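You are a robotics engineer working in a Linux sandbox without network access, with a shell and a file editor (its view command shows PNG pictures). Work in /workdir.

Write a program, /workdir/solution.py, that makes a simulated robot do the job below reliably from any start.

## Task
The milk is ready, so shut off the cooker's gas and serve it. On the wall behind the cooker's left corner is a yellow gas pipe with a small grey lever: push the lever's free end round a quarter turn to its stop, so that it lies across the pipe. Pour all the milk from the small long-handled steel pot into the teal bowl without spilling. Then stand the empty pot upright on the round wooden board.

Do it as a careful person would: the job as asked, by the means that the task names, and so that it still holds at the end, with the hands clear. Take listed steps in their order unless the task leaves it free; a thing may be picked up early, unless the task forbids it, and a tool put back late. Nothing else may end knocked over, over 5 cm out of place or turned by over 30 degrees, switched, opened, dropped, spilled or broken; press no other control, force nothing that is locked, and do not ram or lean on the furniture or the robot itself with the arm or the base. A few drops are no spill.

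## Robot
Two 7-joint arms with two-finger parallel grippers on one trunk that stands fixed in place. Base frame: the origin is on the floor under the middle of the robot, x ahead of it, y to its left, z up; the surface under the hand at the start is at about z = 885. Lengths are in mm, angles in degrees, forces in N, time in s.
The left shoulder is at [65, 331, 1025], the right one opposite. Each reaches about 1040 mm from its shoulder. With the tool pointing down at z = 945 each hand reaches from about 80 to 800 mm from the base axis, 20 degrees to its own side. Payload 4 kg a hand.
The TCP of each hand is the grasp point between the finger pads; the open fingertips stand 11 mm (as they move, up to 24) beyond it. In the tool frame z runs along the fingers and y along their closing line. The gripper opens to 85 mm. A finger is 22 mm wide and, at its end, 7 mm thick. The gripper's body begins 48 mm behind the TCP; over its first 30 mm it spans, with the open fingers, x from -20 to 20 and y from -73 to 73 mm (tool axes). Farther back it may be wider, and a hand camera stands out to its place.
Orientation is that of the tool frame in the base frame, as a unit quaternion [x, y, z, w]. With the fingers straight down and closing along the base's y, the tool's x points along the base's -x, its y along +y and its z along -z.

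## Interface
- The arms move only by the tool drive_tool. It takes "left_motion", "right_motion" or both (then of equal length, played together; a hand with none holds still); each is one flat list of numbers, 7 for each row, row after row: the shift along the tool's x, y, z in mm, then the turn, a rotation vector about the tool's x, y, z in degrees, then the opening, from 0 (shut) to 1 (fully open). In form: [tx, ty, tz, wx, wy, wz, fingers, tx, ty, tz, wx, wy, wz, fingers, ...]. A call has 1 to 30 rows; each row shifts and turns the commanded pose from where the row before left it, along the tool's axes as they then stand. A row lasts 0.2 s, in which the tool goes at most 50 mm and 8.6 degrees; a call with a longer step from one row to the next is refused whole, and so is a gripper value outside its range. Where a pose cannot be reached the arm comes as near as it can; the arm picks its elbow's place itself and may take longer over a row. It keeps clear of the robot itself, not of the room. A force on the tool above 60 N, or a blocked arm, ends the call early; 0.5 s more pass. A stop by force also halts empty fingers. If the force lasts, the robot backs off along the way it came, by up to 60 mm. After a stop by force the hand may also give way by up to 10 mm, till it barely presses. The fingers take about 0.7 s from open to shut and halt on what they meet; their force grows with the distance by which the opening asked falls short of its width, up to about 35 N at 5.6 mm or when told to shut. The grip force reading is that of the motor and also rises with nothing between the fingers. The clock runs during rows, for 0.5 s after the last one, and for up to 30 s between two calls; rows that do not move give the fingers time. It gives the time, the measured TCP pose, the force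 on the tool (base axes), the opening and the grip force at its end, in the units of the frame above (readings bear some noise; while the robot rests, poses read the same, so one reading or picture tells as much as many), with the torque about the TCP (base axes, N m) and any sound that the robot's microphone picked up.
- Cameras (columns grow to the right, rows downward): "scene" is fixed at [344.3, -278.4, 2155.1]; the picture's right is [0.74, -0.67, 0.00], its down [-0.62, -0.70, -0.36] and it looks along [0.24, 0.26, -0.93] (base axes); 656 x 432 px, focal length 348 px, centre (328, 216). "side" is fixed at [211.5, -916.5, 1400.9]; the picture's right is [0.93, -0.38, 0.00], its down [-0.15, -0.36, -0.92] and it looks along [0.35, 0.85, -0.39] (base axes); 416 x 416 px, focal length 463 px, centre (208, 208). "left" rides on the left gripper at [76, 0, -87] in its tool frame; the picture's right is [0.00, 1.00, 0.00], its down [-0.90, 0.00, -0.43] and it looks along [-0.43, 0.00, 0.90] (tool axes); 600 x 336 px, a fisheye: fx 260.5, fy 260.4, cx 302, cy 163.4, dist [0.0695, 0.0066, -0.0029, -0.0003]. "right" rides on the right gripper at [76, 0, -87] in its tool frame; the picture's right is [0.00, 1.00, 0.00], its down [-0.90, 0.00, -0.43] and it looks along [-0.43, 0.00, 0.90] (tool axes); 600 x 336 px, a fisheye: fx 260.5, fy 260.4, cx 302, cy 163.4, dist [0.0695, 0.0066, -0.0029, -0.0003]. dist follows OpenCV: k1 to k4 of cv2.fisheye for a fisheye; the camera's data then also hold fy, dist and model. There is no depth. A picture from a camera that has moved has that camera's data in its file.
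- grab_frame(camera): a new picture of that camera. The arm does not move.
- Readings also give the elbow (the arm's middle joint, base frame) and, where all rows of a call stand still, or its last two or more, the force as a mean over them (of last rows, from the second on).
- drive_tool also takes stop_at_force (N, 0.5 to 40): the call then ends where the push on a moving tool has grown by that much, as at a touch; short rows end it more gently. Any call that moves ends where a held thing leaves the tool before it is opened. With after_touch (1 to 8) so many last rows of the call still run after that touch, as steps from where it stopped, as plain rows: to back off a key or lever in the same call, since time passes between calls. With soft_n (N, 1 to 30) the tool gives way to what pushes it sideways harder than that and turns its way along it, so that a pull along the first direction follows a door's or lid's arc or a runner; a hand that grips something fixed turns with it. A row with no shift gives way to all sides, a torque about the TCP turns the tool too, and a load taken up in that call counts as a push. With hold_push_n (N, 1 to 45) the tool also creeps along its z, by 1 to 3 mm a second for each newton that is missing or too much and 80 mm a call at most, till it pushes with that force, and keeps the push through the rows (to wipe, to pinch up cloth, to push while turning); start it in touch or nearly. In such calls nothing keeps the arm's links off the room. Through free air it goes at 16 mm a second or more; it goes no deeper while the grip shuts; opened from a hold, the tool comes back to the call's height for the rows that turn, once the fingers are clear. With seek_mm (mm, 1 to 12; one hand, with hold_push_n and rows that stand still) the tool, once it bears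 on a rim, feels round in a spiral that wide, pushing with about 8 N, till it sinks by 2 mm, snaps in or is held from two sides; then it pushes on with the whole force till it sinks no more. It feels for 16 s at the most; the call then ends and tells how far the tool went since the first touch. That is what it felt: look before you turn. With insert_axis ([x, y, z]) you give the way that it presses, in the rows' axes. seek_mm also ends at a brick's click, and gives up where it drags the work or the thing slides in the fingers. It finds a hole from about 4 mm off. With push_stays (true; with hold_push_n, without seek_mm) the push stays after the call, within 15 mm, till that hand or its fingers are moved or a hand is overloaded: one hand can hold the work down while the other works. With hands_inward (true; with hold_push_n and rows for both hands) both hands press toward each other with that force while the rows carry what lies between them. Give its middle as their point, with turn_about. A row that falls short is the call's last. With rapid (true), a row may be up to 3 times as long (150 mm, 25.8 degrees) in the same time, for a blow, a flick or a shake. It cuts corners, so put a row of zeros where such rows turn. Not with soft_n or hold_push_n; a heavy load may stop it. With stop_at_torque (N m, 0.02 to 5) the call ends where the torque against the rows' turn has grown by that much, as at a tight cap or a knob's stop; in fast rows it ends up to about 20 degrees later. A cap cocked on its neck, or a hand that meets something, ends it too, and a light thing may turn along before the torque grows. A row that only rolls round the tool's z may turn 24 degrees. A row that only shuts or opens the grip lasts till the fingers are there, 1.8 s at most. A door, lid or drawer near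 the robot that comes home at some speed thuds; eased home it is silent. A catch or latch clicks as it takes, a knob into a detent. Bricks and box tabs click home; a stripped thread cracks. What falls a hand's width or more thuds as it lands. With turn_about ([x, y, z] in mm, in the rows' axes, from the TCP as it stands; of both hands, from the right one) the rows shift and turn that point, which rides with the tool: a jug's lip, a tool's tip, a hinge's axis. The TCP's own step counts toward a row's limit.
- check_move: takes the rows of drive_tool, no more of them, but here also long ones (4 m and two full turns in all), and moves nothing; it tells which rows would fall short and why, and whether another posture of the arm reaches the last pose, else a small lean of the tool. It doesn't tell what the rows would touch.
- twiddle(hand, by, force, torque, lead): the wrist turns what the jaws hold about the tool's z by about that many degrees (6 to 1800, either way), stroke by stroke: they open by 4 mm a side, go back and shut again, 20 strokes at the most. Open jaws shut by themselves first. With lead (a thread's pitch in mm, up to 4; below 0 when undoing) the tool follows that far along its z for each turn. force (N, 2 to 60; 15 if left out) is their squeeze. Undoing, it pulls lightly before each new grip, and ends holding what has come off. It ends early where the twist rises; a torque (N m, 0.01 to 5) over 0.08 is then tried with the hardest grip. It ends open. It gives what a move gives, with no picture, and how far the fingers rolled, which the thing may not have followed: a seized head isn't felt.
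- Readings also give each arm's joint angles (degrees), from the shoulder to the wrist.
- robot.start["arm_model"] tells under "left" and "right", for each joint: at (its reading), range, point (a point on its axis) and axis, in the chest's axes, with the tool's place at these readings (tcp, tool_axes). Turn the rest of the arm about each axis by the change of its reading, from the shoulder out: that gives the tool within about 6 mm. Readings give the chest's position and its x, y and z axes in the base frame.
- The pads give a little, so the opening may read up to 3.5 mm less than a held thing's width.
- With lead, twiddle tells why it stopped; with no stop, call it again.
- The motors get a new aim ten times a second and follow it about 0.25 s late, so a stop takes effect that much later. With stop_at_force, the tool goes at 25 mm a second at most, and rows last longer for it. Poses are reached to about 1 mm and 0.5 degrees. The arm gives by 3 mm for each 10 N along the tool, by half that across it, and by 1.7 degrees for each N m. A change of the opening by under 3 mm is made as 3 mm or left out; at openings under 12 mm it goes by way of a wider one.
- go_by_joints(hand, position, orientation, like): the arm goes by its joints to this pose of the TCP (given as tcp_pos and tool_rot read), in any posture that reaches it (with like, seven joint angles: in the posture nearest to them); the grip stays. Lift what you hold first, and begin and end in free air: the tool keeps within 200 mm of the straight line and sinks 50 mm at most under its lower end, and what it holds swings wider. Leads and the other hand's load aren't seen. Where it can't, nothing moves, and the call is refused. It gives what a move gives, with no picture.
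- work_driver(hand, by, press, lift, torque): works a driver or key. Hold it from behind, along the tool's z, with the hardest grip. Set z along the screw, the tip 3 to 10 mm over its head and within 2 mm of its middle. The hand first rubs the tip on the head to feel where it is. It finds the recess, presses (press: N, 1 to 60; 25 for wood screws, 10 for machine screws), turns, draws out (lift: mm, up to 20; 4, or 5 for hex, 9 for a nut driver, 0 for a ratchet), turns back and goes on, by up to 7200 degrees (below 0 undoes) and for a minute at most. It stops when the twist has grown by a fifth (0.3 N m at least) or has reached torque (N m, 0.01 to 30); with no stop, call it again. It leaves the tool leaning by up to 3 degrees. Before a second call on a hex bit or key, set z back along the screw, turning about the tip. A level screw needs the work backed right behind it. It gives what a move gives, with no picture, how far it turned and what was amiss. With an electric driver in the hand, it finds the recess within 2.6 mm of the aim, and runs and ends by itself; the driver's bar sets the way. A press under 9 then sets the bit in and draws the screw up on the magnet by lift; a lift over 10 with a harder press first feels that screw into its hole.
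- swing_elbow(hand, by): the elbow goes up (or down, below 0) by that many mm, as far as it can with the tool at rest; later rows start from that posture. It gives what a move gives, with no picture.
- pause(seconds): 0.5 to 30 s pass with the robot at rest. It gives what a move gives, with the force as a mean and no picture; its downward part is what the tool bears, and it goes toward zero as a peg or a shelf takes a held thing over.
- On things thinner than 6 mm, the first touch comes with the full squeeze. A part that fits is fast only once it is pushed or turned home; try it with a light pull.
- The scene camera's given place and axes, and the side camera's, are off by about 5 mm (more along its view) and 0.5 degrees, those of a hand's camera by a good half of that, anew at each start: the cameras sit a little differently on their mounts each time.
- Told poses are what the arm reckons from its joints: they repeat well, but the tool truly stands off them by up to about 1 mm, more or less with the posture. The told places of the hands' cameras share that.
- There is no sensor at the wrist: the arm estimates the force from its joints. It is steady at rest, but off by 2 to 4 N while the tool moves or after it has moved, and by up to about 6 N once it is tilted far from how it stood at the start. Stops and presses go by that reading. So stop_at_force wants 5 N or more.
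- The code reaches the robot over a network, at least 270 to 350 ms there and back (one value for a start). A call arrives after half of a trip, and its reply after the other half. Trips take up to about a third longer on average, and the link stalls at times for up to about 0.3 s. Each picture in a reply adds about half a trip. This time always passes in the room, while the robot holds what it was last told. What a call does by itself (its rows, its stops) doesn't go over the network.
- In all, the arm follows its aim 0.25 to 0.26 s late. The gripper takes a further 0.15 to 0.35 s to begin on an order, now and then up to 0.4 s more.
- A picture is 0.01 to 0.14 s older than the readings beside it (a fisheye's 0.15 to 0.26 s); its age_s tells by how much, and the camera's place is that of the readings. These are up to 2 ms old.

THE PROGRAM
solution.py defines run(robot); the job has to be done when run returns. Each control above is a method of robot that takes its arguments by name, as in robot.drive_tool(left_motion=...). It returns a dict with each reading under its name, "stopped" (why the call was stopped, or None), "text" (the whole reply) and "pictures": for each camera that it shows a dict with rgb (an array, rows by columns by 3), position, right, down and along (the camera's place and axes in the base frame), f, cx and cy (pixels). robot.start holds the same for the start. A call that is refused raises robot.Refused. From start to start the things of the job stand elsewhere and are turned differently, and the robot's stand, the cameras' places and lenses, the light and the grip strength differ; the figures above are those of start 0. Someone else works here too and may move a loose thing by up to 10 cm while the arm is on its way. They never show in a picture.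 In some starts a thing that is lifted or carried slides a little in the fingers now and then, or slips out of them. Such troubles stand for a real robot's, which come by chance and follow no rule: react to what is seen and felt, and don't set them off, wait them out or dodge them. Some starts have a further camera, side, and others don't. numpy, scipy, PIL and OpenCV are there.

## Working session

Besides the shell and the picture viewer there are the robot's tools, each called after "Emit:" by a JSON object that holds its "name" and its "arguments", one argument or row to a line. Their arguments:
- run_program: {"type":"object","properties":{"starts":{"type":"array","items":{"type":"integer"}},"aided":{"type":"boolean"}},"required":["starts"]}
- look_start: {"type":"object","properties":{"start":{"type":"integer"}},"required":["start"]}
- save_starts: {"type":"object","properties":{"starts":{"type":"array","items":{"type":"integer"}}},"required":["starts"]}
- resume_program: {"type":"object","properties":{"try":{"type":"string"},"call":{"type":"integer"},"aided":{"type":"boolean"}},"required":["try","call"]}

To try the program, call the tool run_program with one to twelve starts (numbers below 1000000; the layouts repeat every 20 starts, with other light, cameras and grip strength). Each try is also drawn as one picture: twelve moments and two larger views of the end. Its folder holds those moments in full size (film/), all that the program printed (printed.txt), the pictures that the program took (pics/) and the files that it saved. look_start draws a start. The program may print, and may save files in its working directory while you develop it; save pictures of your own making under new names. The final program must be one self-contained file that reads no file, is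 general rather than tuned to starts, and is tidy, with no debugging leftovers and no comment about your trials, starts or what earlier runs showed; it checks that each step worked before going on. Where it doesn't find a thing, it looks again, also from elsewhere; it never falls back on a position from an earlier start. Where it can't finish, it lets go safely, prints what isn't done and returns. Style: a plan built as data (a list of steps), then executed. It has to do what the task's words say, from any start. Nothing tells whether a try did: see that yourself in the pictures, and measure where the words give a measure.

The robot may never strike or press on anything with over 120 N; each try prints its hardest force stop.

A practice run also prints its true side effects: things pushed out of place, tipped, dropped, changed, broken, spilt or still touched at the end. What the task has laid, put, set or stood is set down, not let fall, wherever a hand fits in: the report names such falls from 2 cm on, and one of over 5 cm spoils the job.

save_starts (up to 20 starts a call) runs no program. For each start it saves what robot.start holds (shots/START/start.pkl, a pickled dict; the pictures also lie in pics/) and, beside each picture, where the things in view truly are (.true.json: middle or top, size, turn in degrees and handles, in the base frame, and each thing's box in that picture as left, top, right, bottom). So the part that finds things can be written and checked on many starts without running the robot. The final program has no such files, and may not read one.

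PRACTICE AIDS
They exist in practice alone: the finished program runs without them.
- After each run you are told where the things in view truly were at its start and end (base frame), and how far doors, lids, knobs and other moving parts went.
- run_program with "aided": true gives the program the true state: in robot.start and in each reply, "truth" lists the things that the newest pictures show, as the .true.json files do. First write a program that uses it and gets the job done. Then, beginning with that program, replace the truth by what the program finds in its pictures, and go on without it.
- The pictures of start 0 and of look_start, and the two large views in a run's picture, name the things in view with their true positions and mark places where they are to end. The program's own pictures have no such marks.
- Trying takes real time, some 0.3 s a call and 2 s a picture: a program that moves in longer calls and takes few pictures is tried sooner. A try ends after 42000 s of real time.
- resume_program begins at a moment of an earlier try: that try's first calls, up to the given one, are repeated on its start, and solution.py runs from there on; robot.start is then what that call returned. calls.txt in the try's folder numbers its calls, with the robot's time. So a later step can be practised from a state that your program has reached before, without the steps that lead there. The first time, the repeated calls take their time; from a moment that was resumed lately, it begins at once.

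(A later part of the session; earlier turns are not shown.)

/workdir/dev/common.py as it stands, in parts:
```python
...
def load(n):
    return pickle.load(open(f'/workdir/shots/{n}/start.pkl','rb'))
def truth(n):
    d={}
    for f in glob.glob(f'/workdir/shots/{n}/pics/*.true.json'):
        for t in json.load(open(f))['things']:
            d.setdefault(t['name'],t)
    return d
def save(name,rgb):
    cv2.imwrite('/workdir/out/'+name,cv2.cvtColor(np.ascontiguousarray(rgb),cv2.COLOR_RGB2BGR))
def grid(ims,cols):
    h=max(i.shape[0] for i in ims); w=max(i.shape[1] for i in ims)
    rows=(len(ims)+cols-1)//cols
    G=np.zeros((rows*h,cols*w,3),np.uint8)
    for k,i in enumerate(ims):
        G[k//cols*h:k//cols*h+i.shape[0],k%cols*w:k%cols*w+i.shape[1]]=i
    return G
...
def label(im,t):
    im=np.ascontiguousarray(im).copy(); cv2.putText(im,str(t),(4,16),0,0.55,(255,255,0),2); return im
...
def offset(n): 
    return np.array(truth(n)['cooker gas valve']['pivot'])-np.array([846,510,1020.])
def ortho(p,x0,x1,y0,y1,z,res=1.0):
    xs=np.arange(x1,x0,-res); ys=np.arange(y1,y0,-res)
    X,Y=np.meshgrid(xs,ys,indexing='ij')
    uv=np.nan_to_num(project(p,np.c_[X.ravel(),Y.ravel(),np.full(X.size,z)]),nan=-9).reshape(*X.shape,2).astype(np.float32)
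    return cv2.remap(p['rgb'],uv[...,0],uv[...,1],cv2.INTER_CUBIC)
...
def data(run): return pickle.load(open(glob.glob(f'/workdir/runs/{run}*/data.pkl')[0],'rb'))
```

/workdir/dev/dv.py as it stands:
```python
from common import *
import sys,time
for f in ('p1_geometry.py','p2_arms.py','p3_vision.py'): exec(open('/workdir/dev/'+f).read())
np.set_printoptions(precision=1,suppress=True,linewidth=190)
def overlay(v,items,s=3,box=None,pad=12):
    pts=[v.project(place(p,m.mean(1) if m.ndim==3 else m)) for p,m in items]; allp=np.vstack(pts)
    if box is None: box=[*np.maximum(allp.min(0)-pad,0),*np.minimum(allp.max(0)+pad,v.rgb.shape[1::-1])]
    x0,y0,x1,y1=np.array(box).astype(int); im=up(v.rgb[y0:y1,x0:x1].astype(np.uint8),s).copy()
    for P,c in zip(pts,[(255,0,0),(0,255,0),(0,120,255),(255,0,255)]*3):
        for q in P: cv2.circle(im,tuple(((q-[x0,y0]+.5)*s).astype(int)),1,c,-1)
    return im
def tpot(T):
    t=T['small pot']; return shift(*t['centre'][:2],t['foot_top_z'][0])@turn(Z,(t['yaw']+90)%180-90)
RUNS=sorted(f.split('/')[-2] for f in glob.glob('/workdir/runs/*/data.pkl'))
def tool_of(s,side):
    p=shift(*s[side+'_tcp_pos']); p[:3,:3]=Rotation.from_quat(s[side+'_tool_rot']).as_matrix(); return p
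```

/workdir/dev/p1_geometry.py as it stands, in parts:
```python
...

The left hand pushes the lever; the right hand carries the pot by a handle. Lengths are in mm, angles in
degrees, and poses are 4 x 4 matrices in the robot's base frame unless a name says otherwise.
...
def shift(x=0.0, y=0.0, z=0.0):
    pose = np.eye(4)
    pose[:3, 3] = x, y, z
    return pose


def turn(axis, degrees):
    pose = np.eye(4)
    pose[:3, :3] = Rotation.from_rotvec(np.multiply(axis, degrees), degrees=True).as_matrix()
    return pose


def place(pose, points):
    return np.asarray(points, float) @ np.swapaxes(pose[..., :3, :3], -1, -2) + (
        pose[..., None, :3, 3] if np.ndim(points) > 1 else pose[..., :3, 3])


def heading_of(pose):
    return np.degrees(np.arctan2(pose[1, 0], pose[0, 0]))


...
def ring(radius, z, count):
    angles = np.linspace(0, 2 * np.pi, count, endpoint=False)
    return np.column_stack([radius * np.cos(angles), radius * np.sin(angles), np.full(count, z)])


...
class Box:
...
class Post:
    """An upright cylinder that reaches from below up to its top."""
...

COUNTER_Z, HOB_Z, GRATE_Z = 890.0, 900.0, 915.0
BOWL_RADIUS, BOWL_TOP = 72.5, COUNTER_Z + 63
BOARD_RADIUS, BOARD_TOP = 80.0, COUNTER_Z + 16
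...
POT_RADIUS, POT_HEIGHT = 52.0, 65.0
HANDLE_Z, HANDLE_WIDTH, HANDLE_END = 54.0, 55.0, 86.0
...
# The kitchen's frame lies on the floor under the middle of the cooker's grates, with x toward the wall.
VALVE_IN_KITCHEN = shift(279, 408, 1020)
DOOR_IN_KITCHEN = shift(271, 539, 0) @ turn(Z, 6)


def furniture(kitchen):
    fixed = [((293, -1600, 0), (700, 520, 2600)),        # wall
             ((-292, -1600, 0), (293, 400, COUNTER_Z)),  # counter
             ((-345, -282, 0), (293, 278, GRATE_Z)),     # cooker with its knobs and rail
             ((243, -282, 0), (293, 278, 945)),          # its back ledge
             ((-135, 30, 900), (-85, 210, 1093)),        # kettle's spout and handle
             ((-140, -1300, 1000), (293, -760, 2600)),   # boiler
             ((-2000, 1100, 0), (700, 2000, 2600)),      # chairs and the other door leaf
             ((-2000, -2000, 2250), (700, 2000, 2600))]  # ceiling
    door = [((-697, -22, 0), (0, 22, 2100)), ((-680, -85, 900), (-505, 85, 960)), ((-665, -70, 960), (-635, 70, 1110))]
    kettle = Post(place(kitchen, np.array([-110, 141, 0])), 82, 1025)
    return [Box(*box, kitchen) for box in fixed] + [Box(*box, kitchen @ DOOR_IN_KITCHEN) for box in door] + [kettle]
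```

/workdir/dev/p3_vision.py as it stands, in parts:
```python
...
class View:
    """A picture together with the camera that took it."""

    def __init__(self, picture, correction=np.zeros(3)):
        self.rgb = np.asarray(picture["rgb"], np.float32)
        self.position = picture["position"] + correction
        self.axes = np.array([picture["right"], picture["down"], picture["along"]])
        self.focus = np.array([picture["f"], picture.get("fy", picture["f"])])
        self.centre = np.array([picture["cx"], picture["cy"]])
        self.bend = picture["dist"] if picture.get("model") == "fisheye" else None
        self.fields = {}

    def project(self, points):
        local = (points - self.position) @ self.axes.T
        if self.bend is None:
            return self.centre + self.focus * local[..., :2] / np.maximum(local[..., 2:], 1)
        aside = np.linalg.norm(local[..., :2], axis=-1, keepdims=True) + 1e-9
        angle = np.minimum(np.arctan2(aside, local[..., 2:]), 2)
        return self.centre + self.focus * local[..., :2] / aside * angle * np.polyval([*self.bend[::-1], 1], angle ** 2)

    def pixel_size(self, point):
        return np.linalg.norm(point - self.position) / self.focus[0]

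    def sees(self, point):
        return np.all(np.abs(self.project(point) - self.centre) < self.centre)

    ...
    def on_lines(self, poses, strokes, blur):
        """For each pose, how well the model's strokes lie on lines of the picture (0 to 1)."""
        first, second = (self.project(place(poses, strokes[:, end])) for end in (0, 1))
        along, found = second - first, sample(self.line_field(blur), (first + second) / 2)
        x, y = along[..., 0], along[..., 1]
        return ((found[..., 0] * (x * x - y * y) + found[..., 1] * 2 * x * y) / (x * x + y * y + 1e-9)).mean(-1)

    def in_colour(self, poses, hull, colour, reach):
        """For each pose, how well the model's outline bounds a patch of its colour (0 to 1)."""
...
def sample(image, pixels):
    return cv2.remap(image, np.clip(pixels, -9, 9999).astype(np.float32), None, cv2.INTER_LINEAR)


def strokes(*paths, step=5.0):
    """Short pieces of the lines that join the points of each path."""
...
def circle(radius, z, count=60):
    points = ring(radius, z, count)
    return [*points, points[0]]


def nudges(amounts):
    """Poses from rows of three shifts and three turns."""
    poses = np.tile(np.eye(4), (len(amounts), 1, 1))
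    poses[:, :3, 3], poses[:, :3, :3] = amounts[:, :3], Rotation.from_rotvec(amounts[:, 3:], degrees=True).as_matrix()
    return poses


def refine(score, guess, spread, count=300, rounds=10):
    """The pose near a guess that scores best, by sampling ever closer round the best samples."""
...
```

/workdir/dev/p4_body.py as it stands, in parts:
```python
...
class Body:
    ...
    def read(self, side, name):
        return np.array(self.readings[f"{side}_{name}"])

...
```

View /workdir/start0/pics/000_scene.png

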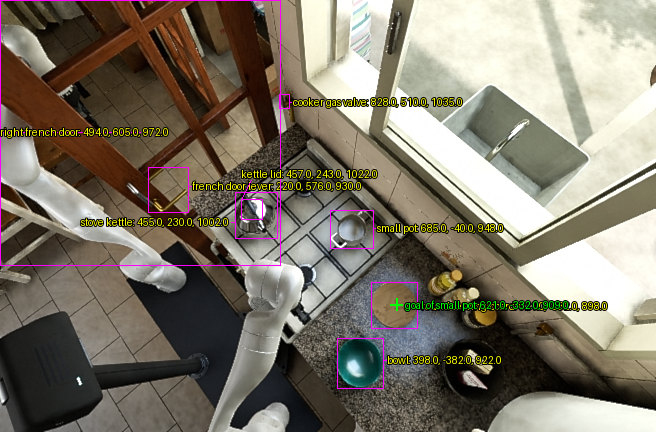

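```bash
cd /workdir/dev; cat > t_a.py <<'E'
from dv import *
ims=[label(load(n)['pictures']['scene']['rgb'],n) for n in (1,4,7,10,13,22,35,38)]
save('a.png',grid(ims,2))
for n in range(0,20):
    s=load(n);p=s['pictures']['scene'];T=truth(n)
    print(n,offset(n),np.round(p['position']),np.round(p['along'],2),round(p['f']),p['rgb'].shape,'bowl',np.round(np.array(T['bowl']['centre'][:2])-offset(n)[:2]),'board',np.round(np.array(T['round serving board']['centre'][:2])-offset(n)[:2]),s['right_tcp_pos'],s['left_tcp_pos'])
print(truth(0)['small pot'],truth(0)['cooker gas valve'])
E
python3 t_a.py
```

```text
0 [0. 0. 0.] [ 344. -278. 2155.] [ 0.2  0.3 -0.9] 348 (432, 656, 3) bowl [ 398. -382.] board [ 621. -332.] [353.6, -131.4, 1202.7] [240.5, 770.0, 1202.8]
1 [  0. -50.   0.] [ 494.   91. 2220.] [ 0.1 -0.  -1. ] 580 (432, 656, 3) bowl [ 369. -318.] board [ 560. -310.] [350.3, -138.6, 1241.6] [261.2, 760.3, 1203.2]
2 [ 50. -50.   0.] [ 366.  -11. 2278.] [ 0.2  0.  -1. ] 587 (432, 656, 3) bowl [ 426. -451.] board [ 651. -326.] [352.8, -132.6, 1233.2] [277.2, 752.7, 1202.5]
3 [ 50. -50.   0.] [ 472.  -55. 2221.] [ 0.1  0.1 -1. ] 367 (432, 656, 3) bowl [ 327. -280.] board [ 508. -377.] [346.7, -147.0, 1203.4] [212.2, 645.0, 1225.5]
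4 [-50. -50.   0.] [ 431. -393. 2097.] [ 0.1  0.3 -0.9] 319 (432, 656, 3) bowl [ 432. -432.] board [ 665. -269.] [349.5, -138.9, 1202.5] [321.8, 194.9, 1202.9]
5 [ 50. -50.   0.] [ 377. -208. 2182.] [ 0.2  0.2 -1. ] 347 (432, 656, 3) bowl [ 328. -280.] board [ 515. -365.] [344.0, -152.4, 1203.0] [211.0, 645.9, 1232.7]
6 [ 50. -50.   0.] [ 313. -320. 2167.] [ 0.3  0.2 -0.9] 363 (432, 656, 3) bowl [ 371. -383.] board [ 566. -442.] [342.6, -156.0, 1202.8] [222.7, 640.3, 1203.1]
7 [-50.   0.   0.] [ 204.   13. 2096.] [ 0.4  0.1 -0.9] 547 (432, 656, 3) bowl [ 391. -376.] board [ 658. -387.] [369.7, -72.5, 1202.8] [377.0, 263.3, 1202.9]
8 [ 100. -100.    0.] [ 412.   62. 2224.] [ 0.2 -0.1 -1. ] 589 (432, 656, 3) bowl [ 346. -335.] board [ 525. -331.] [347.4, -144.6, 1237.5] [233.8, 633.9, 1224.8]
9 [ 100. -100.    0.] [ 252.  -92. 2210.] [ 0.4  0.1 -0.9] 552 (432, 656, 3) bowl [ 423. -392.] board [ 617. -344.] [336.0, -169.9, 1202.9] [237.8, 631.9, 1231.2]
10 [  0. -50.   0.] [ 469.   80. 2239.] [ 0.1 -0.  -1. ] 576 (432, 656, 3) bowl [ 364. -333.] board [ 699. -264.] [361.1, -105.1, 1203.0] [260.4, 761.1, 1203.3]
11 [  0. -50.   0.] [ 284. -181. 2161.] [ 0.3  0.2 -0.9] 411 (432, 656, 3) bowl [ 461. -325.] board [ 671. -272.] [353.9, -127.7, 1202.9] [260.7, 761.2, 1203.1]
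12 [  0. -50.   0.] [ 455. -163. 2168.] [ 0.1  0.2 -1. ] 331 (432, 656, 3) bowl [ 336. -288.] board [ 529. -321.] [358.8, -114.5, 1203.4] [207.9, 647.6, 1203.1]
13 [-50. -50.   0.] [ 436. -410. 2062.] [ 0.   0.4 -0.9] 344 (432, 656, 3) bowl [ 324. -280.] board [ 512. -344.] [358.7, -115.3, 1202.3] [330.9, 178.2, 1203.1]
14 [0. 0. 0.] [ 436.   30. 2251.] [ 0.1  0.  -1. ] 508 (432, 656, 3) bowl [ 350. -300.] board [ 579. -385.] [370.1, -66.1, 1203.3] [236.4, 771.0, 1203.2]
15 [ 50. -50.   0.] [ 421. -130. 2193.] [ 0.2  0.2 -1. ] 362 (432, 656, 3) bowl [ 359. -341.] board [ 572. -255.] [358.5, -113.4, 1203.5] [208.5, 646.8, 1203.2]
16 [ 150. -250.    0.] [ 602. -184. 2223.] [ 0.1  0.1 -1. ] 436 (432, 656, 3) bowl [ 363. -333.] board [ 657. -310.] [314.5, -205.5, 1202.7] [351.9, 523.1, 1203.2]
17 [50. 50.  0.] [ 569.  -91. 2184.] [ 0.1  0.2 -1. ] 320 (432, 656, 3) bowl [ 411. -464.] board [ 646. -264.] [373.5, -49.1, 1203.1] [291.7, 237.5, 1255.6]
18 [-50. -50.   0.] [ 397. -315. 2100.] [ 0.2  0.3 -0.9] 325 (432, 656, 3) bowl [ 364. -371.] board [ 676. -271.] [366.3, -88.7, 1202.7] [336.4, 168.7, 1202.8]
19 [-50. -50.   0.] [ 440.   90. 2133.] [ 0.1 -0.  -1. ] 525 (432, 656, 3) bowl [ 360. -356.] board [ 546. -310.] [363.2, -96.9, 1203.2] [345.1, 149.9, 1203.3]
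{'name': 'small pot', 'centre': [685.0, -40.0, 948.0], 'size': [177.0, 104.0, 65.0], 'yaw': 0.0, 'tilt': 0, 'foot_top_z': [915.0, 980.0], 'box': [217, 200, 290, 243]} {'name': 'cooker gas valve', 'centre': [828.0, 510.0, 1035.0], 'handles': [[822.0, 510.0, 1065.0]], 'moves': 'turns', 'axis': [-1.0, 0.0, 0.0], 'pivot': [846.0, 510.0, 1020.0], 'now': 90.0, 'shut_open': [0.0, 90.0], 'box': [215, 114, 224, 137]}
```

View /workdir/out/a.png

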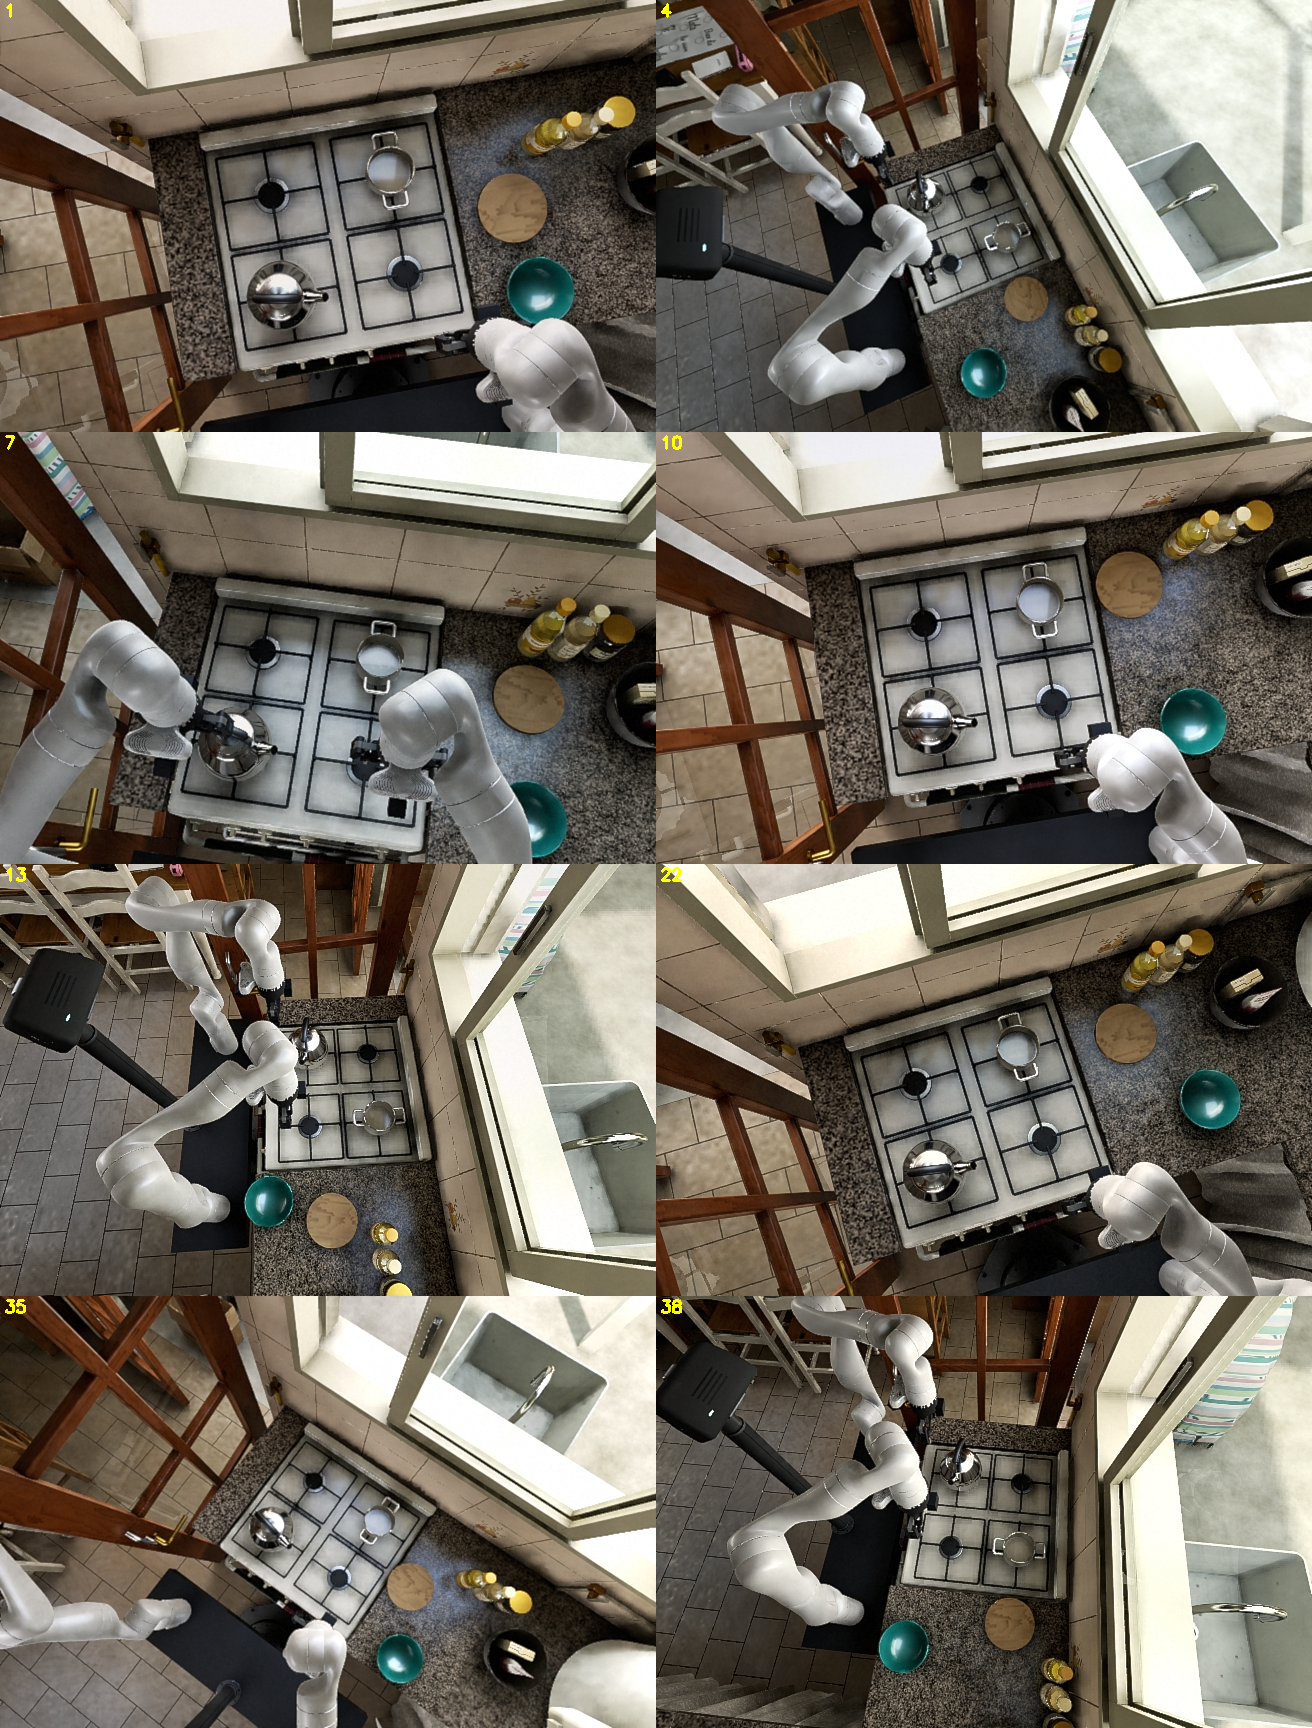

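```bash
cd /workdir/dev; cat > t_hob.py <<'E'
from dv import *
PADS = np.vstack([strokes([(11, s * y, -26.3), (11, s * y, 7.8)], step=3.5) for s in (-1, 1) for y in (44.5, 49.7)] +
   [strokes([(11, s*45.5, z), (11, s*48.7, z)], step=0.9) for s in (-1,1) for z in (-26.3, 7.8)] +
   [strokes([(11, s*41.6, 7.8), (-7.6, s*41.6, 7.8)], step=4) for s in (-1,1)] + [strokes([(-7.6, s*41.6, 7.8), (-7.6, s*41.6, -26.3)], step=6) for s in (-1,1)])
def calib(pic,tool):
    v=View(pic); p,sc=refine(lambda P:v.on_lines(P,PADS,2.5),tool,[3,3,4,0,0,0]); p,sc=refine(lambda P:v.on_lines(P,PADS,1.0),p,[1,1,1,0,0,0])
    return (tool-p)[:3,3],sc
def grate(x0,x1,y0,y1,bx,by):
    return [[(x0,y0,0),(x1,y0,0),(x1,y1,0),(x0,y1,0),(x0,y0,0)],[(x0,by,0),(bx-45,by,0)],[(x1,by,0),(bx+45,by,0)],[(bx,y0,0),(bx,by-45,0)],[(bx,y1,0),(bx,by+45,0)]]
G=strokes(*[p for (x0,x1,bx) in ((-220,-2,-112),(6,220,118)) for (y0,y1,by) in ((-247,-17,-137),(18,246,135)) for p in grate(x0,x1,y0,y1,bx,by)],step=15)+[0,0,GRATE_Z]
if __name__=='__main__':
    ims=[]
    for n in (0,7,13,16):
        s=load(n); c,sc=calib(s['pictures']['right'],tool_of(s,'right')); v=View(s['pictures']['right'],c)
        K=shift(567,102,0)@shift(*offset(n))
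        ims.append(overlay(v,[(K,G)],1,box=(0,0,600,336)))
        p=dict(s['pictures']['right']); p['position']=v.position; o=offset(n)
        im=ortho(p,300+o[0],850+o[0],-200+o[1],400+o[1],913).copy()
        for q in G.mean(1): cv2.circle(im,(int(400-102-q[1]),int(850-567-q[0])),1,(255,0,0),-1)
        ims.append(im)
    save('a.png',grid(ims[0::2],2)); save('b.png',grid(ims[1::2],2))
E
python3 t_hob.py
```

```text
(no output)
```

View /workdir/out/b.png

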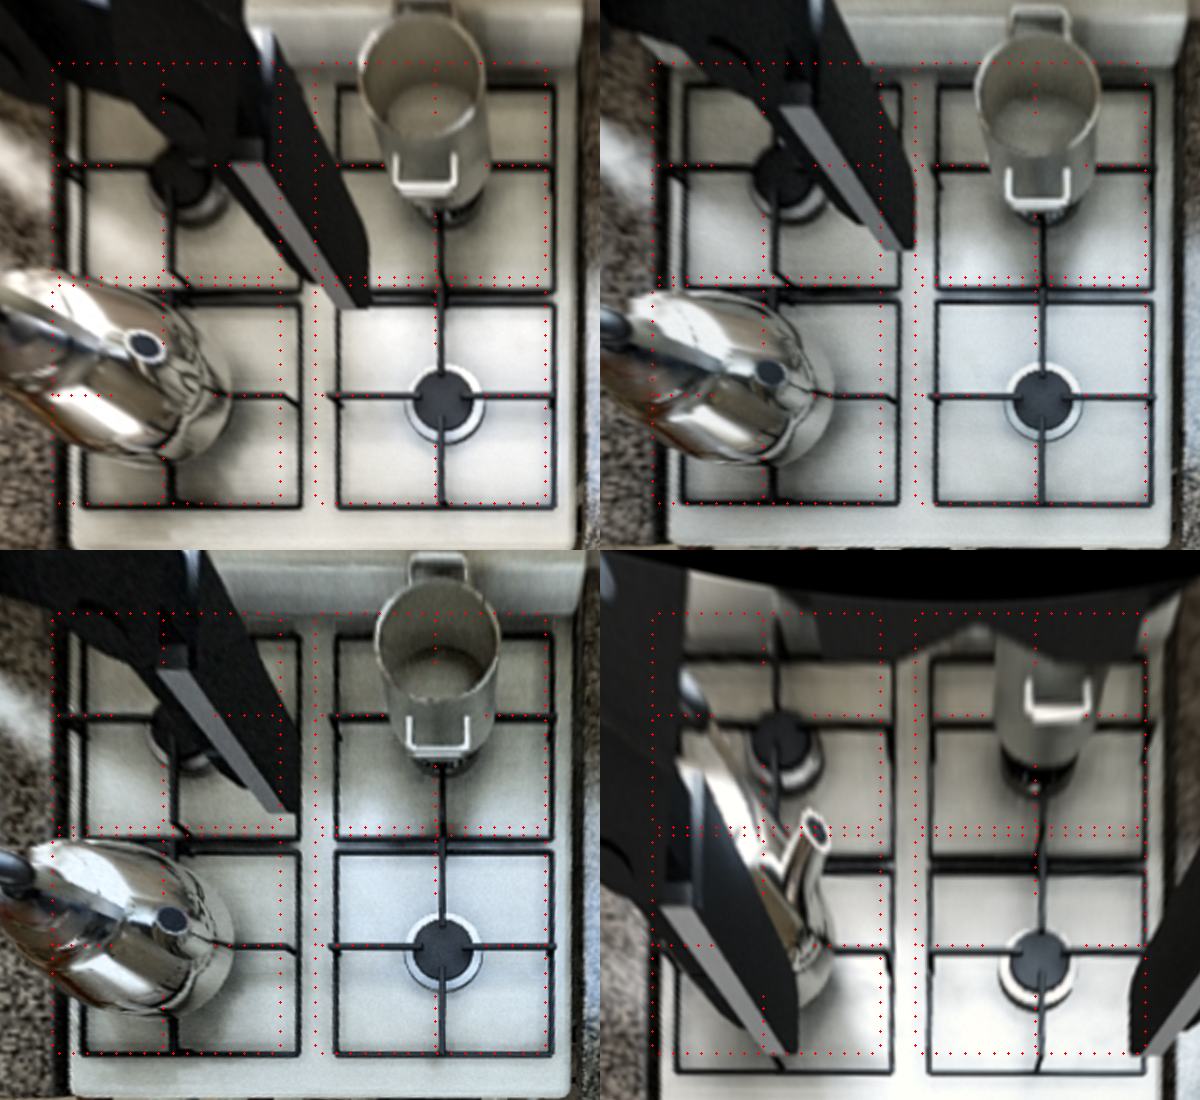

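```bash
cd /workdir/dev; cat > t_hob2.py <<'E'
from t_hob import *
V=[]
for n in range(0,24):
    s=load(n); c,sc=calib(s['pictures']['right'],tool_of(s,'right')); V.append((View(s['pictures']['right'],c),shift(567,102,0)@shift(*offset(n))))
def model(p):
    x0,x1,x2,x3,y0,y1,y2,y3,zf,bx1,bx2,by1,by2,zb=p
    out=[]
    for (a,b,bx) in ((x0,x1,bx1),(x2,x3,bx2)):
        for (c,d,by) in ((y0,y1,by1),(y2,y3,by2)):
            P=[((a,c,zf),(b,c,zf)),((b,c,zf),(b,d,zf)),((b,d,zf),(a,d,zf)),((a,d,zf),(a,c,zf)),((a,by,zb),(bx-45,by,zb)),((b,by,zb),(bx+45,by,zb)),((bx,c,zb),(bx,by-45,zb)),((bx,d,zb),(bx,by+45,zb))]
            for k,(u,w) in enumerate(P):
                L=np.linspace(u,w,15 if k<4 else 6); out+=zip(L,L[1:])
    return np.array(out)
p=np.array([-220,-2,6,220,-247,-17,18,246,895,-112,118,-142,130,912.])
for blur in (5,3,1.5):
    f=lambda p:-np.mean([v.on_lines(K[None],M,blur)[0] for M in [model(p)] for v,K in V])
    r=minimize(f,p,method='Powell',options=dict(maxiter=4,xtol=.1,ftol=1e-4),bounds=[(a-14,a+14) for a in p]); p=r.x; print(blur,p,r.fun)
G=model(p)
ims=[]
for n in (0,16):
    ims.append(overlay(V[n][0],[(V[n][1],G)],2,box=(0,0,600,336)))
save('a.png',grid(ims,1))
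E
time python3 t_hob2.py
```

```text
5 [-223.3   -5.8   -1.4  215.7 -260.9  -30.9    7.4  243.6  894.9 -111.4  117.  -143.2  125.2  907.5] -0.305384794698163
3 [-223.1   -7.4    1.6  212.9 -257.5  -30.9    7.7  240.8  894.4 -111.2  119.2 -142.9  128.7  906.8] -0.4245591627174661
1.5 [-223.6  -11.3    6.2  212.3 -257.3  -30.2    7.5  235.6  893.9 -111.1  119.4 -142.8  129.1  907.1] -0.5348009237803247
real	0m14.218s
user	0m13.460s
sys	0m0.470s
```

View /workdir/out/a.png

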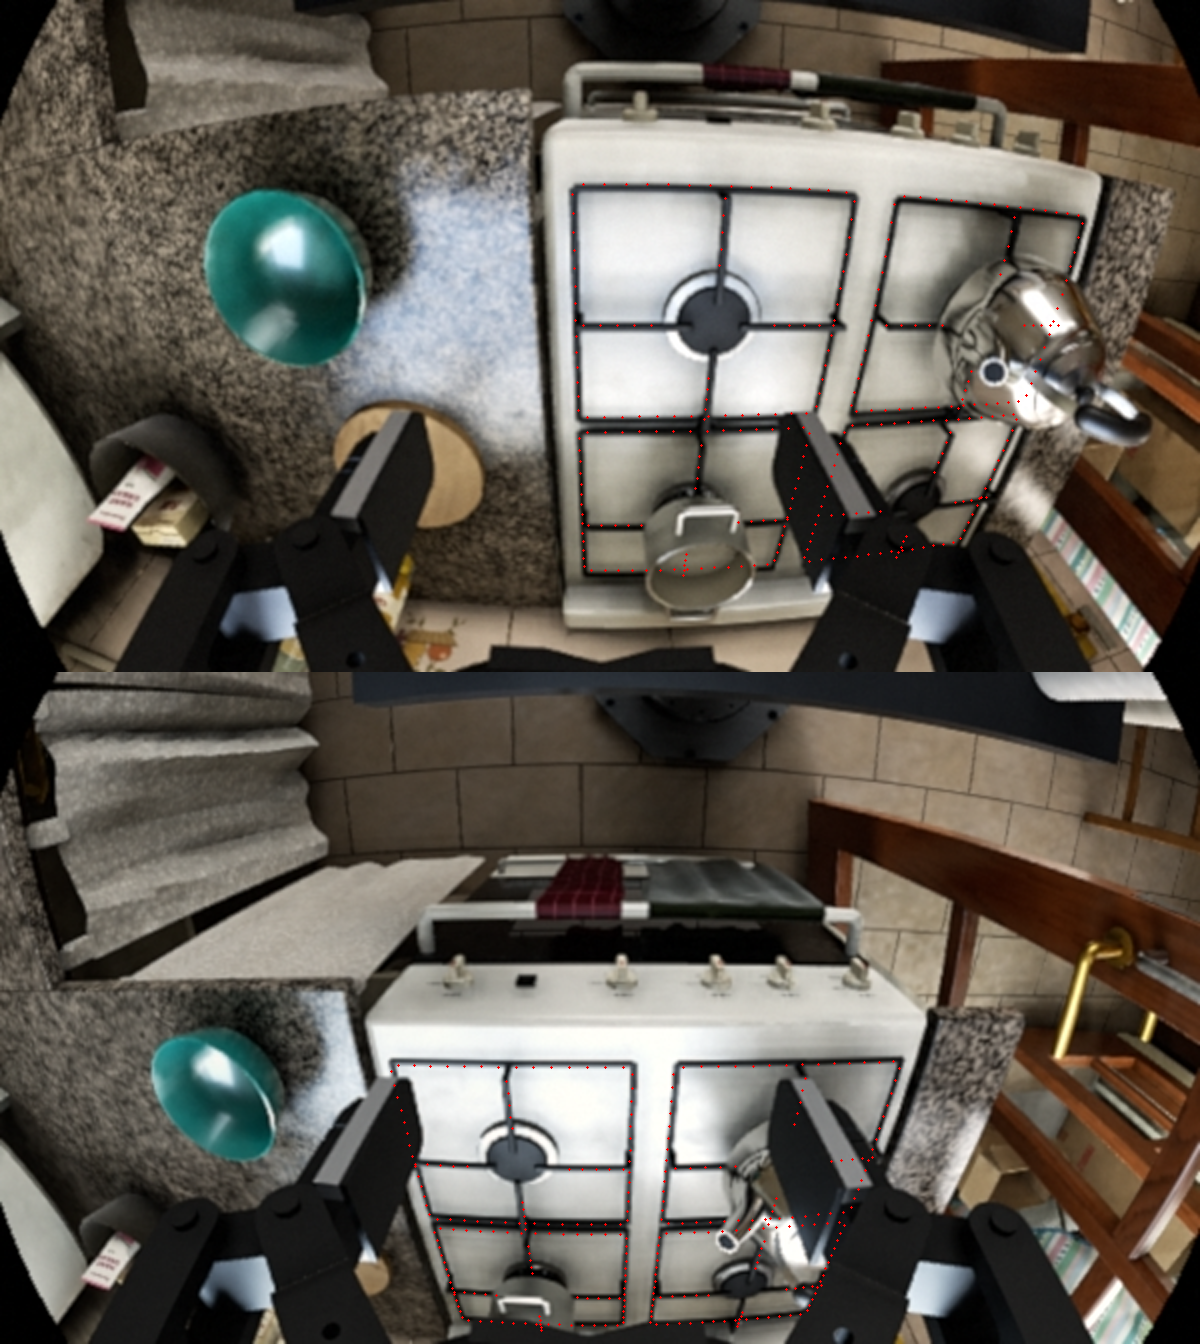

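```bash
cd /workdir/dev; cat > mk_sets.py <<'E'
# calibrated views from runs, cached
from t_hob import *
import os,re
out={}
for r in RUNS:
    if not r.startswith(('008','009')): continue
    n=int(r.split('start')[1]); s=load(n); m={}
    for side in ('left','right'):
        t=tool_of(s,side); c,sc=calib(s['pictures'][side],t); m[side]=place(np.linalg.inv(t),s['pictures'][side]['position']+c)
    D=data(r)
    for d in D:
        d['n']=n; d['corr']=place(d['tool'][d['cam']],m[d['cam']])-d['pic']['position'] if d['cam'] in m else np.zeros(3)
    out[r]=D
pickle.dump(out,open('/workdir/out/sets.pkl','wb'))
E
python3 mk_sets.py; cat >> dv.py <<'E'
def sets(): return pickle.load(open('/workdir/out/sets.pkl','rb'))
def kit(n): return shift(567,102,0)@shift(*offset(n))
E
cat > t_hob2.py <<'E'
from t_hob import *
V=[]
for n in range(0,10):
    s=load(n); c,sc=calib(s['pictures']['right'],tool_of(s,'right')); V.append((View(s['pictures']['right'],c),kit(n)))
for r,D in sets().items():
    for d in D:
        if d['cam']=='right' and d['tag'] in ('pot0','over','end','board'): V.append((View(d['pic'],d['corr']),kit(d['n'])))
for n in range(40): V.append((View(load(n)['pictures']['scene']),kit(n)))
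def model(p):
    x0,x1,x2,x3,y0,y1,y2,y3,zf,bx1,bx2,by1,by2,zb=p
    out=[]
    for (a,b,bx) in ((x0,x1,bx1),(x2,x3,bx2)):
        for (c,d,by) in ((y0,y1,by1),(y2,y3,by2)):
            P=[((a,c,zf),(b,c,zf)),((b,c,zf),(b,d,zf)),((b,d,zf),(a,d,zf)),((a,d,zf),(a,c,zf)),((a,by,zb),(bx-45,by,zb)),((b,by,zb),(bx+45,by,zb)),((bx,c,zb),(bx,by-45,zb)),((bx,d,zb),(bx,by+45,zb))]
            for k,(u,w) in enumerate(P):
                L=np.linspace(u,w,15 if k<4 else 6); out+=zip(L,L[1:])
    return np.array(out)
p=np.array([-223,-9,4,212,-257,-30,8,236,895,-112,118,-142,130,911.])
V=V[:-40]
for blur in (2.5,1.5):
    I=[cv2.morphologyEx(np.log(v.rgb.mean(2)+25),cv2.MORPH_BLACKHAT,np.ones((11,11))) for v,K in V]; I=[cv2.GaussianBlur(i,(0,0),blur) for i in I]
    f=lambda p:-np.mean([sample(i,v.project(place(K,M))[None]).mean() for M in [model(p).mean(1)] for (v,K),i in zip(V,I)])
    r=minimize(f,p,method='Powell',options=dict(maxiter=8,xtol=.1,ftol=1e-5),bounds=[(a-9,a+9) for a in p]); p=r.x; print(blur,p,r.fun)
E
time python3 t_hob2.py
```

```text
2.5 [-220.3   -1.7    9.1  220.9 -257.9  -28.3   11.9  241.4  888.7 -112.7  118.7 -142.4  127.8  910.1] -0.27144563
1.5 [-220.1   -2.9    9.6  227.9 -257.7  -27.5   12.8  242.5  887.1 -112.8  118.8 -142.5  128.2  909.8] -0.34381774
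real	0m10.732s
user	0m10.371s
sys	0m0.334s
```

```bash
cd /workdir/dev; python3 - <<'E'
import re
s=open('p1_geometry.py').read()
s=s.replace("carries the pot by a handle","carries the pot by its rim")
s=s.replace("COUNTER_Z, HOB_Z, GRATE_Z = 890.0, 900.0, 915.0","COUNTER_Z, GRATE_Z = 890.0, 915.0")
s=s.replace("shift(279, 408, 1020)","shift(276, 415, 1020)").replace("shift(271, 539, 0)","shift(268, 546, 0)")
a=s.index("def furniture")
s=s[:a]+'''def furniture(kitchen):
    fixed = [((290, -1600, 0), (700, 527, 2600)),        # wall
             ((-295, -1600, 0), (290, 407, COUNTER_Z)),  # counter
             ((-348, -278, 0), (290, 285, GRATE_Z)),     # cooker with its knobs and rail
             ((240, -278, 0), (290, 285, 945)),          # its back ledge
             ((-138, 37, 900), (-88, 217, 1093)),        # kettle's spout and handle
             ((-143, -1300, 1000), (290, -753, 2600)),   # boiler
             ((-2000, 1100, 0), (700, 2000, 2600)),      # chairs and the other door leaf
             ((-2000, -2000, 2250), (700, 2000, 2600))]  # ceiling
    door = [((-697, -22, 0), (0, 22, 2100)), ((-680, -85, 900), (-505, 85, 960)), ((-665, -70, 960), (-635, 70, 1110))]
    kettle = Post(place(kitchen, np.array([-113, 148, 0])), 82, 1025)
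    return [Box(*box, kitchen) for box in fixed] + [Box(*box, kitchen @ DOOR_IN_KITCHEN) for box in door] + [kettle]


'''
open('p1_geometry.py','w').write(s)
s=open('p3_vision.py').read()
s=s.replace('''    def __init__(self, picture, correction=np.zeros(3)):''','''    def __init__(self, picture, correction=np.eye(4)):''')
s=s.replace('''picture["position"] + correction''','''place(correction, picture["position"])''')
s=s.replace('''picture["along"]])\n''','''picture["along"]]) @ correction[:3, :3].T\n''')
open('p3_vision.py','w').write(s)
s=open('dv.py').read()
s=s.replace("shift(567,102,0)","shift(570,95,0)").replace("'p3_vision.py')","'p3_vision.py','p3b_finders.py')")
open('dv.py','w').write(s)
E
cat > p3b_finders.py <<'E'
def sweep(score, frame, xs, ys, headings=(0,)):
    """The best pose of a grid that lies in a frame's x-y plane."""
    x, y, heading = (axis.ravel() for axis in np.meshgrid(xs, ys, headings))
    poses = frame @ nudges(np.column_stack([x, y, 0 * x, 0 * x, 0 * x, heading]))
    return poses[np.concatenate([score(poses[k:k + 2000]) for k in range(0, len(poses), 2000)]).argmax()]


def mirrored(model, *axes):
    for axis in axes:
        model = np.concatenate([model, model * (1 - 2 * axis)])
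    return model


PAD_LINES = mirrored(np.vstack([
    strokes(*[[(11, y, -26.3), (11, y, 7.8)] for y in (44.5, 49.7)], step=3.5),
    strokes(*[[(11, 45.5, z), (11, 48.7, z)] for z in (-26.3, 7.8)], step=0.9),
    strokes([(11, 41.6, 7.8), (-7.6, 41.6, 7.8), (-7.6, 41.6, -26.3)])]), Y)
GRATE_LINES = mirrored(strokes(
    [(6, 20, 888), (224, 20, 888), (224, 250, 888), (6, 250, 888), (6, 20, 888)], [(6, 135, 910), (70, 135, 910)],
    [(160, 135, 910), (224, 135, 910)], [(115, 20, 910), (115, 90, 910)], [(115, 180, 910), (115, 250, 910)], step=18), X, Y)
POT_LINES = np.vstack([strokes(circle(POT_RADIUS - 1, POT_HEIGHT)), mirrored(strokes(
    [(46, 24.5, HANDLE_Z), (HANDLE_END, 24.5, HANDLE_Z), (HANDLE_END, 0, HANDLE_Z)]), X, Y)])
BOWL_HULL = np.vstack([ring(radius, z, 72) for radius, z in ((BOWL_RADIUS, 63), (66, 35), (55, 13), (38, 0))])
BOARD_HULL = np.vstack([ring(BOARD_RADIUS, z, 72) for z in (0, BOARD_TOP - COUNTER_Z)])


def teal(rgb):
    return np.clip((rgb[..., 1:].min(-1) - rgb[..., 0]) / (rgb.sum(-1) + 30) / 0.12, 0, 1)


def wood(rgb):
    red, green, blue = np.moveaxis(rgb, -1, 0)
    return np.clip((np.minimum(red - green, green - blue) / (red + 30) - 0.05) / 0.06, 0, 1)


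def camera_mount(picture, tool):
    """Where a hand's camera truly sits in the tool's frame, judged by the open finger pads that it sees."""
    view = View(picture)
    pads, _ = refine(lambda poses: view.on_lines(poses, PAD_LINES, 2.5), tool, [3, 3, 4, 0, 0, 0])
    pads, score = refine(lambda poses: view.on_lines(poses, PAD_LINES, 1.0), pads, [1, 1, 1, 0, 0, 0])
    return place(np.linalg.inv(pads if score > 0.45 else tool), view.position)


def find_cooker(view, near=None, free_height=0.0):
    size = view.pixel_size(np.array([570, 0, GRATE_Z]))
    if near is None:
        near = sweep(lambda poses: view.on_lines(poses, GRATE_LINES[::3], 10 / size), np.eye(4),
                     np.arange(350, 900, 14), np.arange(-400, 450, 14), np.arange(-16, 17, 4))
    near, _ = refine(lambda poses: view.on_lines(poses, GRATE_LINES, 7 / size), near, [9, 9, free_height, 0, 0, 1.5], 150, 6)
    return refine(lambda poses: view.on_lines(poses, GRATE_LINES, 1.3), near, [2, 2, free_height / 2, 0, 0, 0.4], 150, 6)


def find_round(view, hull, colour, kitchen):
    """A bowl or board on the counter."""
    near = sweep(lambda poses: view.in_colour(poses, hull[::3], colour, 10 / view.pixel_size(poses[0, :3, 3]) // 1), kitchen @ shift(z=COUNTER_Z),
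                 np.arange(-290, 250, 10), np.arange(-900, -300, 10))
    return refine(lambda poses: view.in_colour(poses, hull, colour, 1.5), near, [5, 5, 0, 0, 0, 0], 100, 5)
E
cat > t_f1.py <<'E'
from dv import *
E=[]
for n in range(40):
    t0=time.time(); s=load(n); T=truth(n); t=tool_of(s,'right'); p=s['pictures']['right']
    m=camera_mount(p,t); vh=View(p,shift(*(place(t,m)-p['position'])))
    vs=View(s['pictures']['scene']); Ks,ss=find_cooker(vs,None,8)
    Kh,sh=find_cooker(vh,shift(*Ks[:2,3])@turn(Z,heading_of(Ks)))
    vs=View(s['pictures']['scene'],Kh@np.linalg.inv(Ks))
    b,sb=find_round(vs,BOWL_HULL,teal,Kh); w,sw=find_round(vs,BOARD_HULL,wood,Kh)
    e=np.r_[(Kh-kit(n))[:2,3],heading_of(Kh),b[:2,3]-T['bowl']['centre'][:2],w[:2,3]-T['round serving board']['centre'][:2]];E.append(e)
    print(n,(Ks-kit(n))[:3,3],f'{ss:.2f} {sh:.2f} {sb:.2f} {sw:.2f}',e,f'{time.time()-t0:.1f}')
print(np.mean(E,0),np.std(E,0))
E
python3 t_f1.py
```

```text
0 [-4.9  7.8 -5.5] 0.54 0.53 0.59 0.75 [-0.6  0.7 -0.  -2.8  0.1 -0.4  1.6] 0.9
1 [-1.2  9.7 -8.5] 0.75 0.57 0.57 0.78 [ 1.3 -5.  -0.5 -0.2 -4.  -2.7 -5.8] 0.9
2 [-7.4  7.1  0.2] 0.72 0.51 0.50 0.69 [ -2.8  -6.2  -0.1 -10.3  -8.1  -3.4  -8.1] 0.9
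3 [ 1.1 12.7  0.3] 0.71 0.50 0.68 0.76 [-1.6 -2.4 -0.3 -3.3 -3.1 -5.4 -4.3] 1.0
4 [ 8.  -3.9 -0.4] 0.50 0.58 0.57 0.74 [-3.7 -3.9 -0.2 -5.1 -2.5 -2.2 -1.4] 1.1
5 [9.8 1.9 5.8] 0.66 0.50 0.54 0.57 [-2.5 -0.7  0.4 -2.2 -1.5 -1.2  0.1] 1.1
6 [-4.6 -1.5 -5.4] 0.58 0.48 0.55 0.59 [-3.5 -2.6 -0.1 -8.5 -3.8 -3.9 -3.8] 1.0
7 [ 7.6  3.3 -0.6] 0.59 0.60 0.38 0.68 [-0.3 -4.9 -0.4 -8.6 -6.6 -4.9 -6.8] 1.0
8 [-5.1  7.8  1.2] 0.73 0.52 0.56 0.70 [-1.6  0.5  0.1 -2.1  0.  -2.4 -0.3] 0.9
9 [ 7.1  9.4 -6.5] 0.71 0.50 0.59 0.68 [-1.6 -3.7  0.1 -2.3 -4.6  0.7 -2.9] 0.9
10 [  3.9   7.4 -11.5] 0.72 0.59 0.59 0.57 [-2.  -2.6 -0.2 -5.6 -4.9 -1.8 -4.7] 1.0
11 [-2.5  1.5 -0.4] 0.59 0.59 0.35 0.28 [-1.2 -5.  -0.3 -7.8 -4.   1.5 -4.9] 1.0
12 [ -2.8   2.3 -11.3] 0.59 0.56 0.49 0.76 [-2.8 -2.   0.3 -6.1 -7.  -3.8 -4.7] 1.1
13 [-9.5  7.7 11.8] 0.59 0.61 0.56 0.70 [-2.  -4.2 -0.1 -0.7 -5.  -3.7 -3.8] 1.1
14 [  4.1  10.4 -11.9] 0.65 0.57 0.62 0.78 [-0.1 -4.  -0.5 -3.9 -6.3 -5.1 -8.6] 1.1
15 [-0.4 -1.7 -5.1] 0.63 0.51 0.46 0.58 [-1.5 -0.7 -0.1 -9.3 -1.3 -3.1  1. ] 1.0
16 [1.1 9.9 1.9] 0.70 0.51 0.50 0.60 [-5.8 -2.5 -0.2 -8.5 -3.8 -4.3 -3. ] 1.2
17 [-4.9 -2.7  2.8] 0.59 0.52 0.48 0.74 [-0.  -2.2 -0.2 -4.  -6.2 -0.2 -2.4] 1.2
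18 [ 1.8 13.7  3.6] 0.55 0.63 0.60 0.71 [-1.  -5.4 -0.   1.6 -4.4  1.2 -1.9] 1.2
19 [-2.  -4.7  4.1] 0.65 0.63 0.45 0.74 [-2.7 -3.2 -0.3 -6.3 -7.3 -6.  -6. ] 1.2
20 [ 7.3  0.3 -1.2] 0.66 0.57 0.55 0.63 [-1.6 -3.7 -0.6 -8.8 -3.6 -5.7 -4.9] 1.3
21 [-6.6 10.8 -9.2] 0.61 0.56 0.64 0.77 [-3.3 -3.9 -0.6 -7.4 -3.4 -7.2 -5.5] 1.1
22 [ -1.9   5.9 -10.3] 0.74 0.51 0.63 0.73 [-5.1 -2.2 -0.1 -7.9 -4.6 -4.4 -3.6] 1.1
23 [-1.6 -3.5  9. ] 0.75 0.51 0.42 0.71 [-1.7 -6.3 -0.3 -0.9 -5.3 -3.2 -8.5] 1.1
24 [4.7 3.5 0.5] 0.46 0.62 0.57 0.71 [-2.5 -3.1 -0.2 -7.  -1.9 -1.6 -1.7] 1.1
25 [ 2.6 -1.7  0.1] 0.66 0.54 0.63 0.77 [-3.5  1.8  0.2 -3.7  0.1 -3.8  0.4] 1.1
26 [  3.4  -2.1 -11.8] 0.60 0.48 0.56 0.73 [ 0.1 -3.5 -0.4 -7.5 -1.8 -5.2 -6.6] 1.1
27 [  8.2  13.4 -12.4] 0.65 0.58 0.61 0.77 [-2.2  1.2 -0.2 -5.3 -0.  -2.2 -2.1] 1.0
28 [-0.6  3.7 -1.4] 0.61 0.47 0.59 0.56 [-3.2 -3.6  0.2 -3.5 -4.9  0.2 -3.4] 0.9
29 [ -4.8   7.9 -18.6] 0.76 0.48 0.59 0.68 [-2.5 -0.6  0.1 -3.  -2.3 -3.6 -1.3] 1.0
30 [-13.6 -11.1   7.9] 0.73 0.57 0.25 0.59 [-3.4 -3.7  0.2 -6.5 -4.8 -1.1 -5.5] 1.1
31 [ 8.7 -4.5  4.2] 0.75 0.57 0.62 0.67 [-0.6 -4.1 -0.4 -6.7 -7.3 -3.4 -8. ] 1.1
32 [-12.9   7.6   1. ] 0.65 0.60 0.64 0.75 [-0.8 -6.  -0.2 -1.5 -7.3 -3.5 -6.5] 1.2
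33 [3.9 6.5 9.2] 0.41 0.59 0.62 0.60 [ 0.2 -1.2 -0.2 -0.5  0.8 -1.1  1.3] 1.1
34 [-11.4  -0.7   6.4] 0.48 0.60 0.52 0.63 [-3.5 -3.8 -0.1 -2.3 -7.3 -2.8 -4.1] 1.1
35 [-8.  13.7 -2.5] 0.63 0.50 0.63 0.78 [-2.7 -2.1  0.1 -3.5 -3.5 -2.9 -0.7] 1.0
36 [ 4.7  9.4 -1.8] 0.74 0.52 0.59 0.64 [-0.8 -1.9 -0.  -1.8 -3.4  2.  -1.7] 1.1
37 [-2.9 -8.1  1.9] 0.59 0.48 0.58 0.77 [-3.3 -0.9 -0.3 -7.9 -2.6 -1.7 -0.9] 1.0
38 [-5.6  9.4  2.9] 0.65 0.63 0.61 0.46 [-4.4  2.2  0.5  1.5 -0.8  0.3 -0. ] 1.1
39 [ -0.3  -0.3 -10.9] 0.43 0.62 0.44 0.27 [-0.8 -4.2  0.1 -9.5 -3.8 -5.2 -3.6] 1.0
[-2.  -2.7 -0.1 -4.8 -3.8 -2.7 -3.4] [1.5 2.1 0.2 3.2 2.4 2.2 2.8]
```

```bash
cd /workdir/dev; cat > t_b.py <<'E'
from dv import *
S=sets(); ims=[]
for r in ('009_start22','009_start26'):
    for d in S[r]:
        if d['cam']=='right' and d['tag'] in ('pot0','lift','over','back','board','end'): ims.append(label(d['pic']['rgb'],r[4:]+' '+d['tag']))
save('a.png',grid(ims,3))
E
python3 t_b.py
```

```text
(no output)
```

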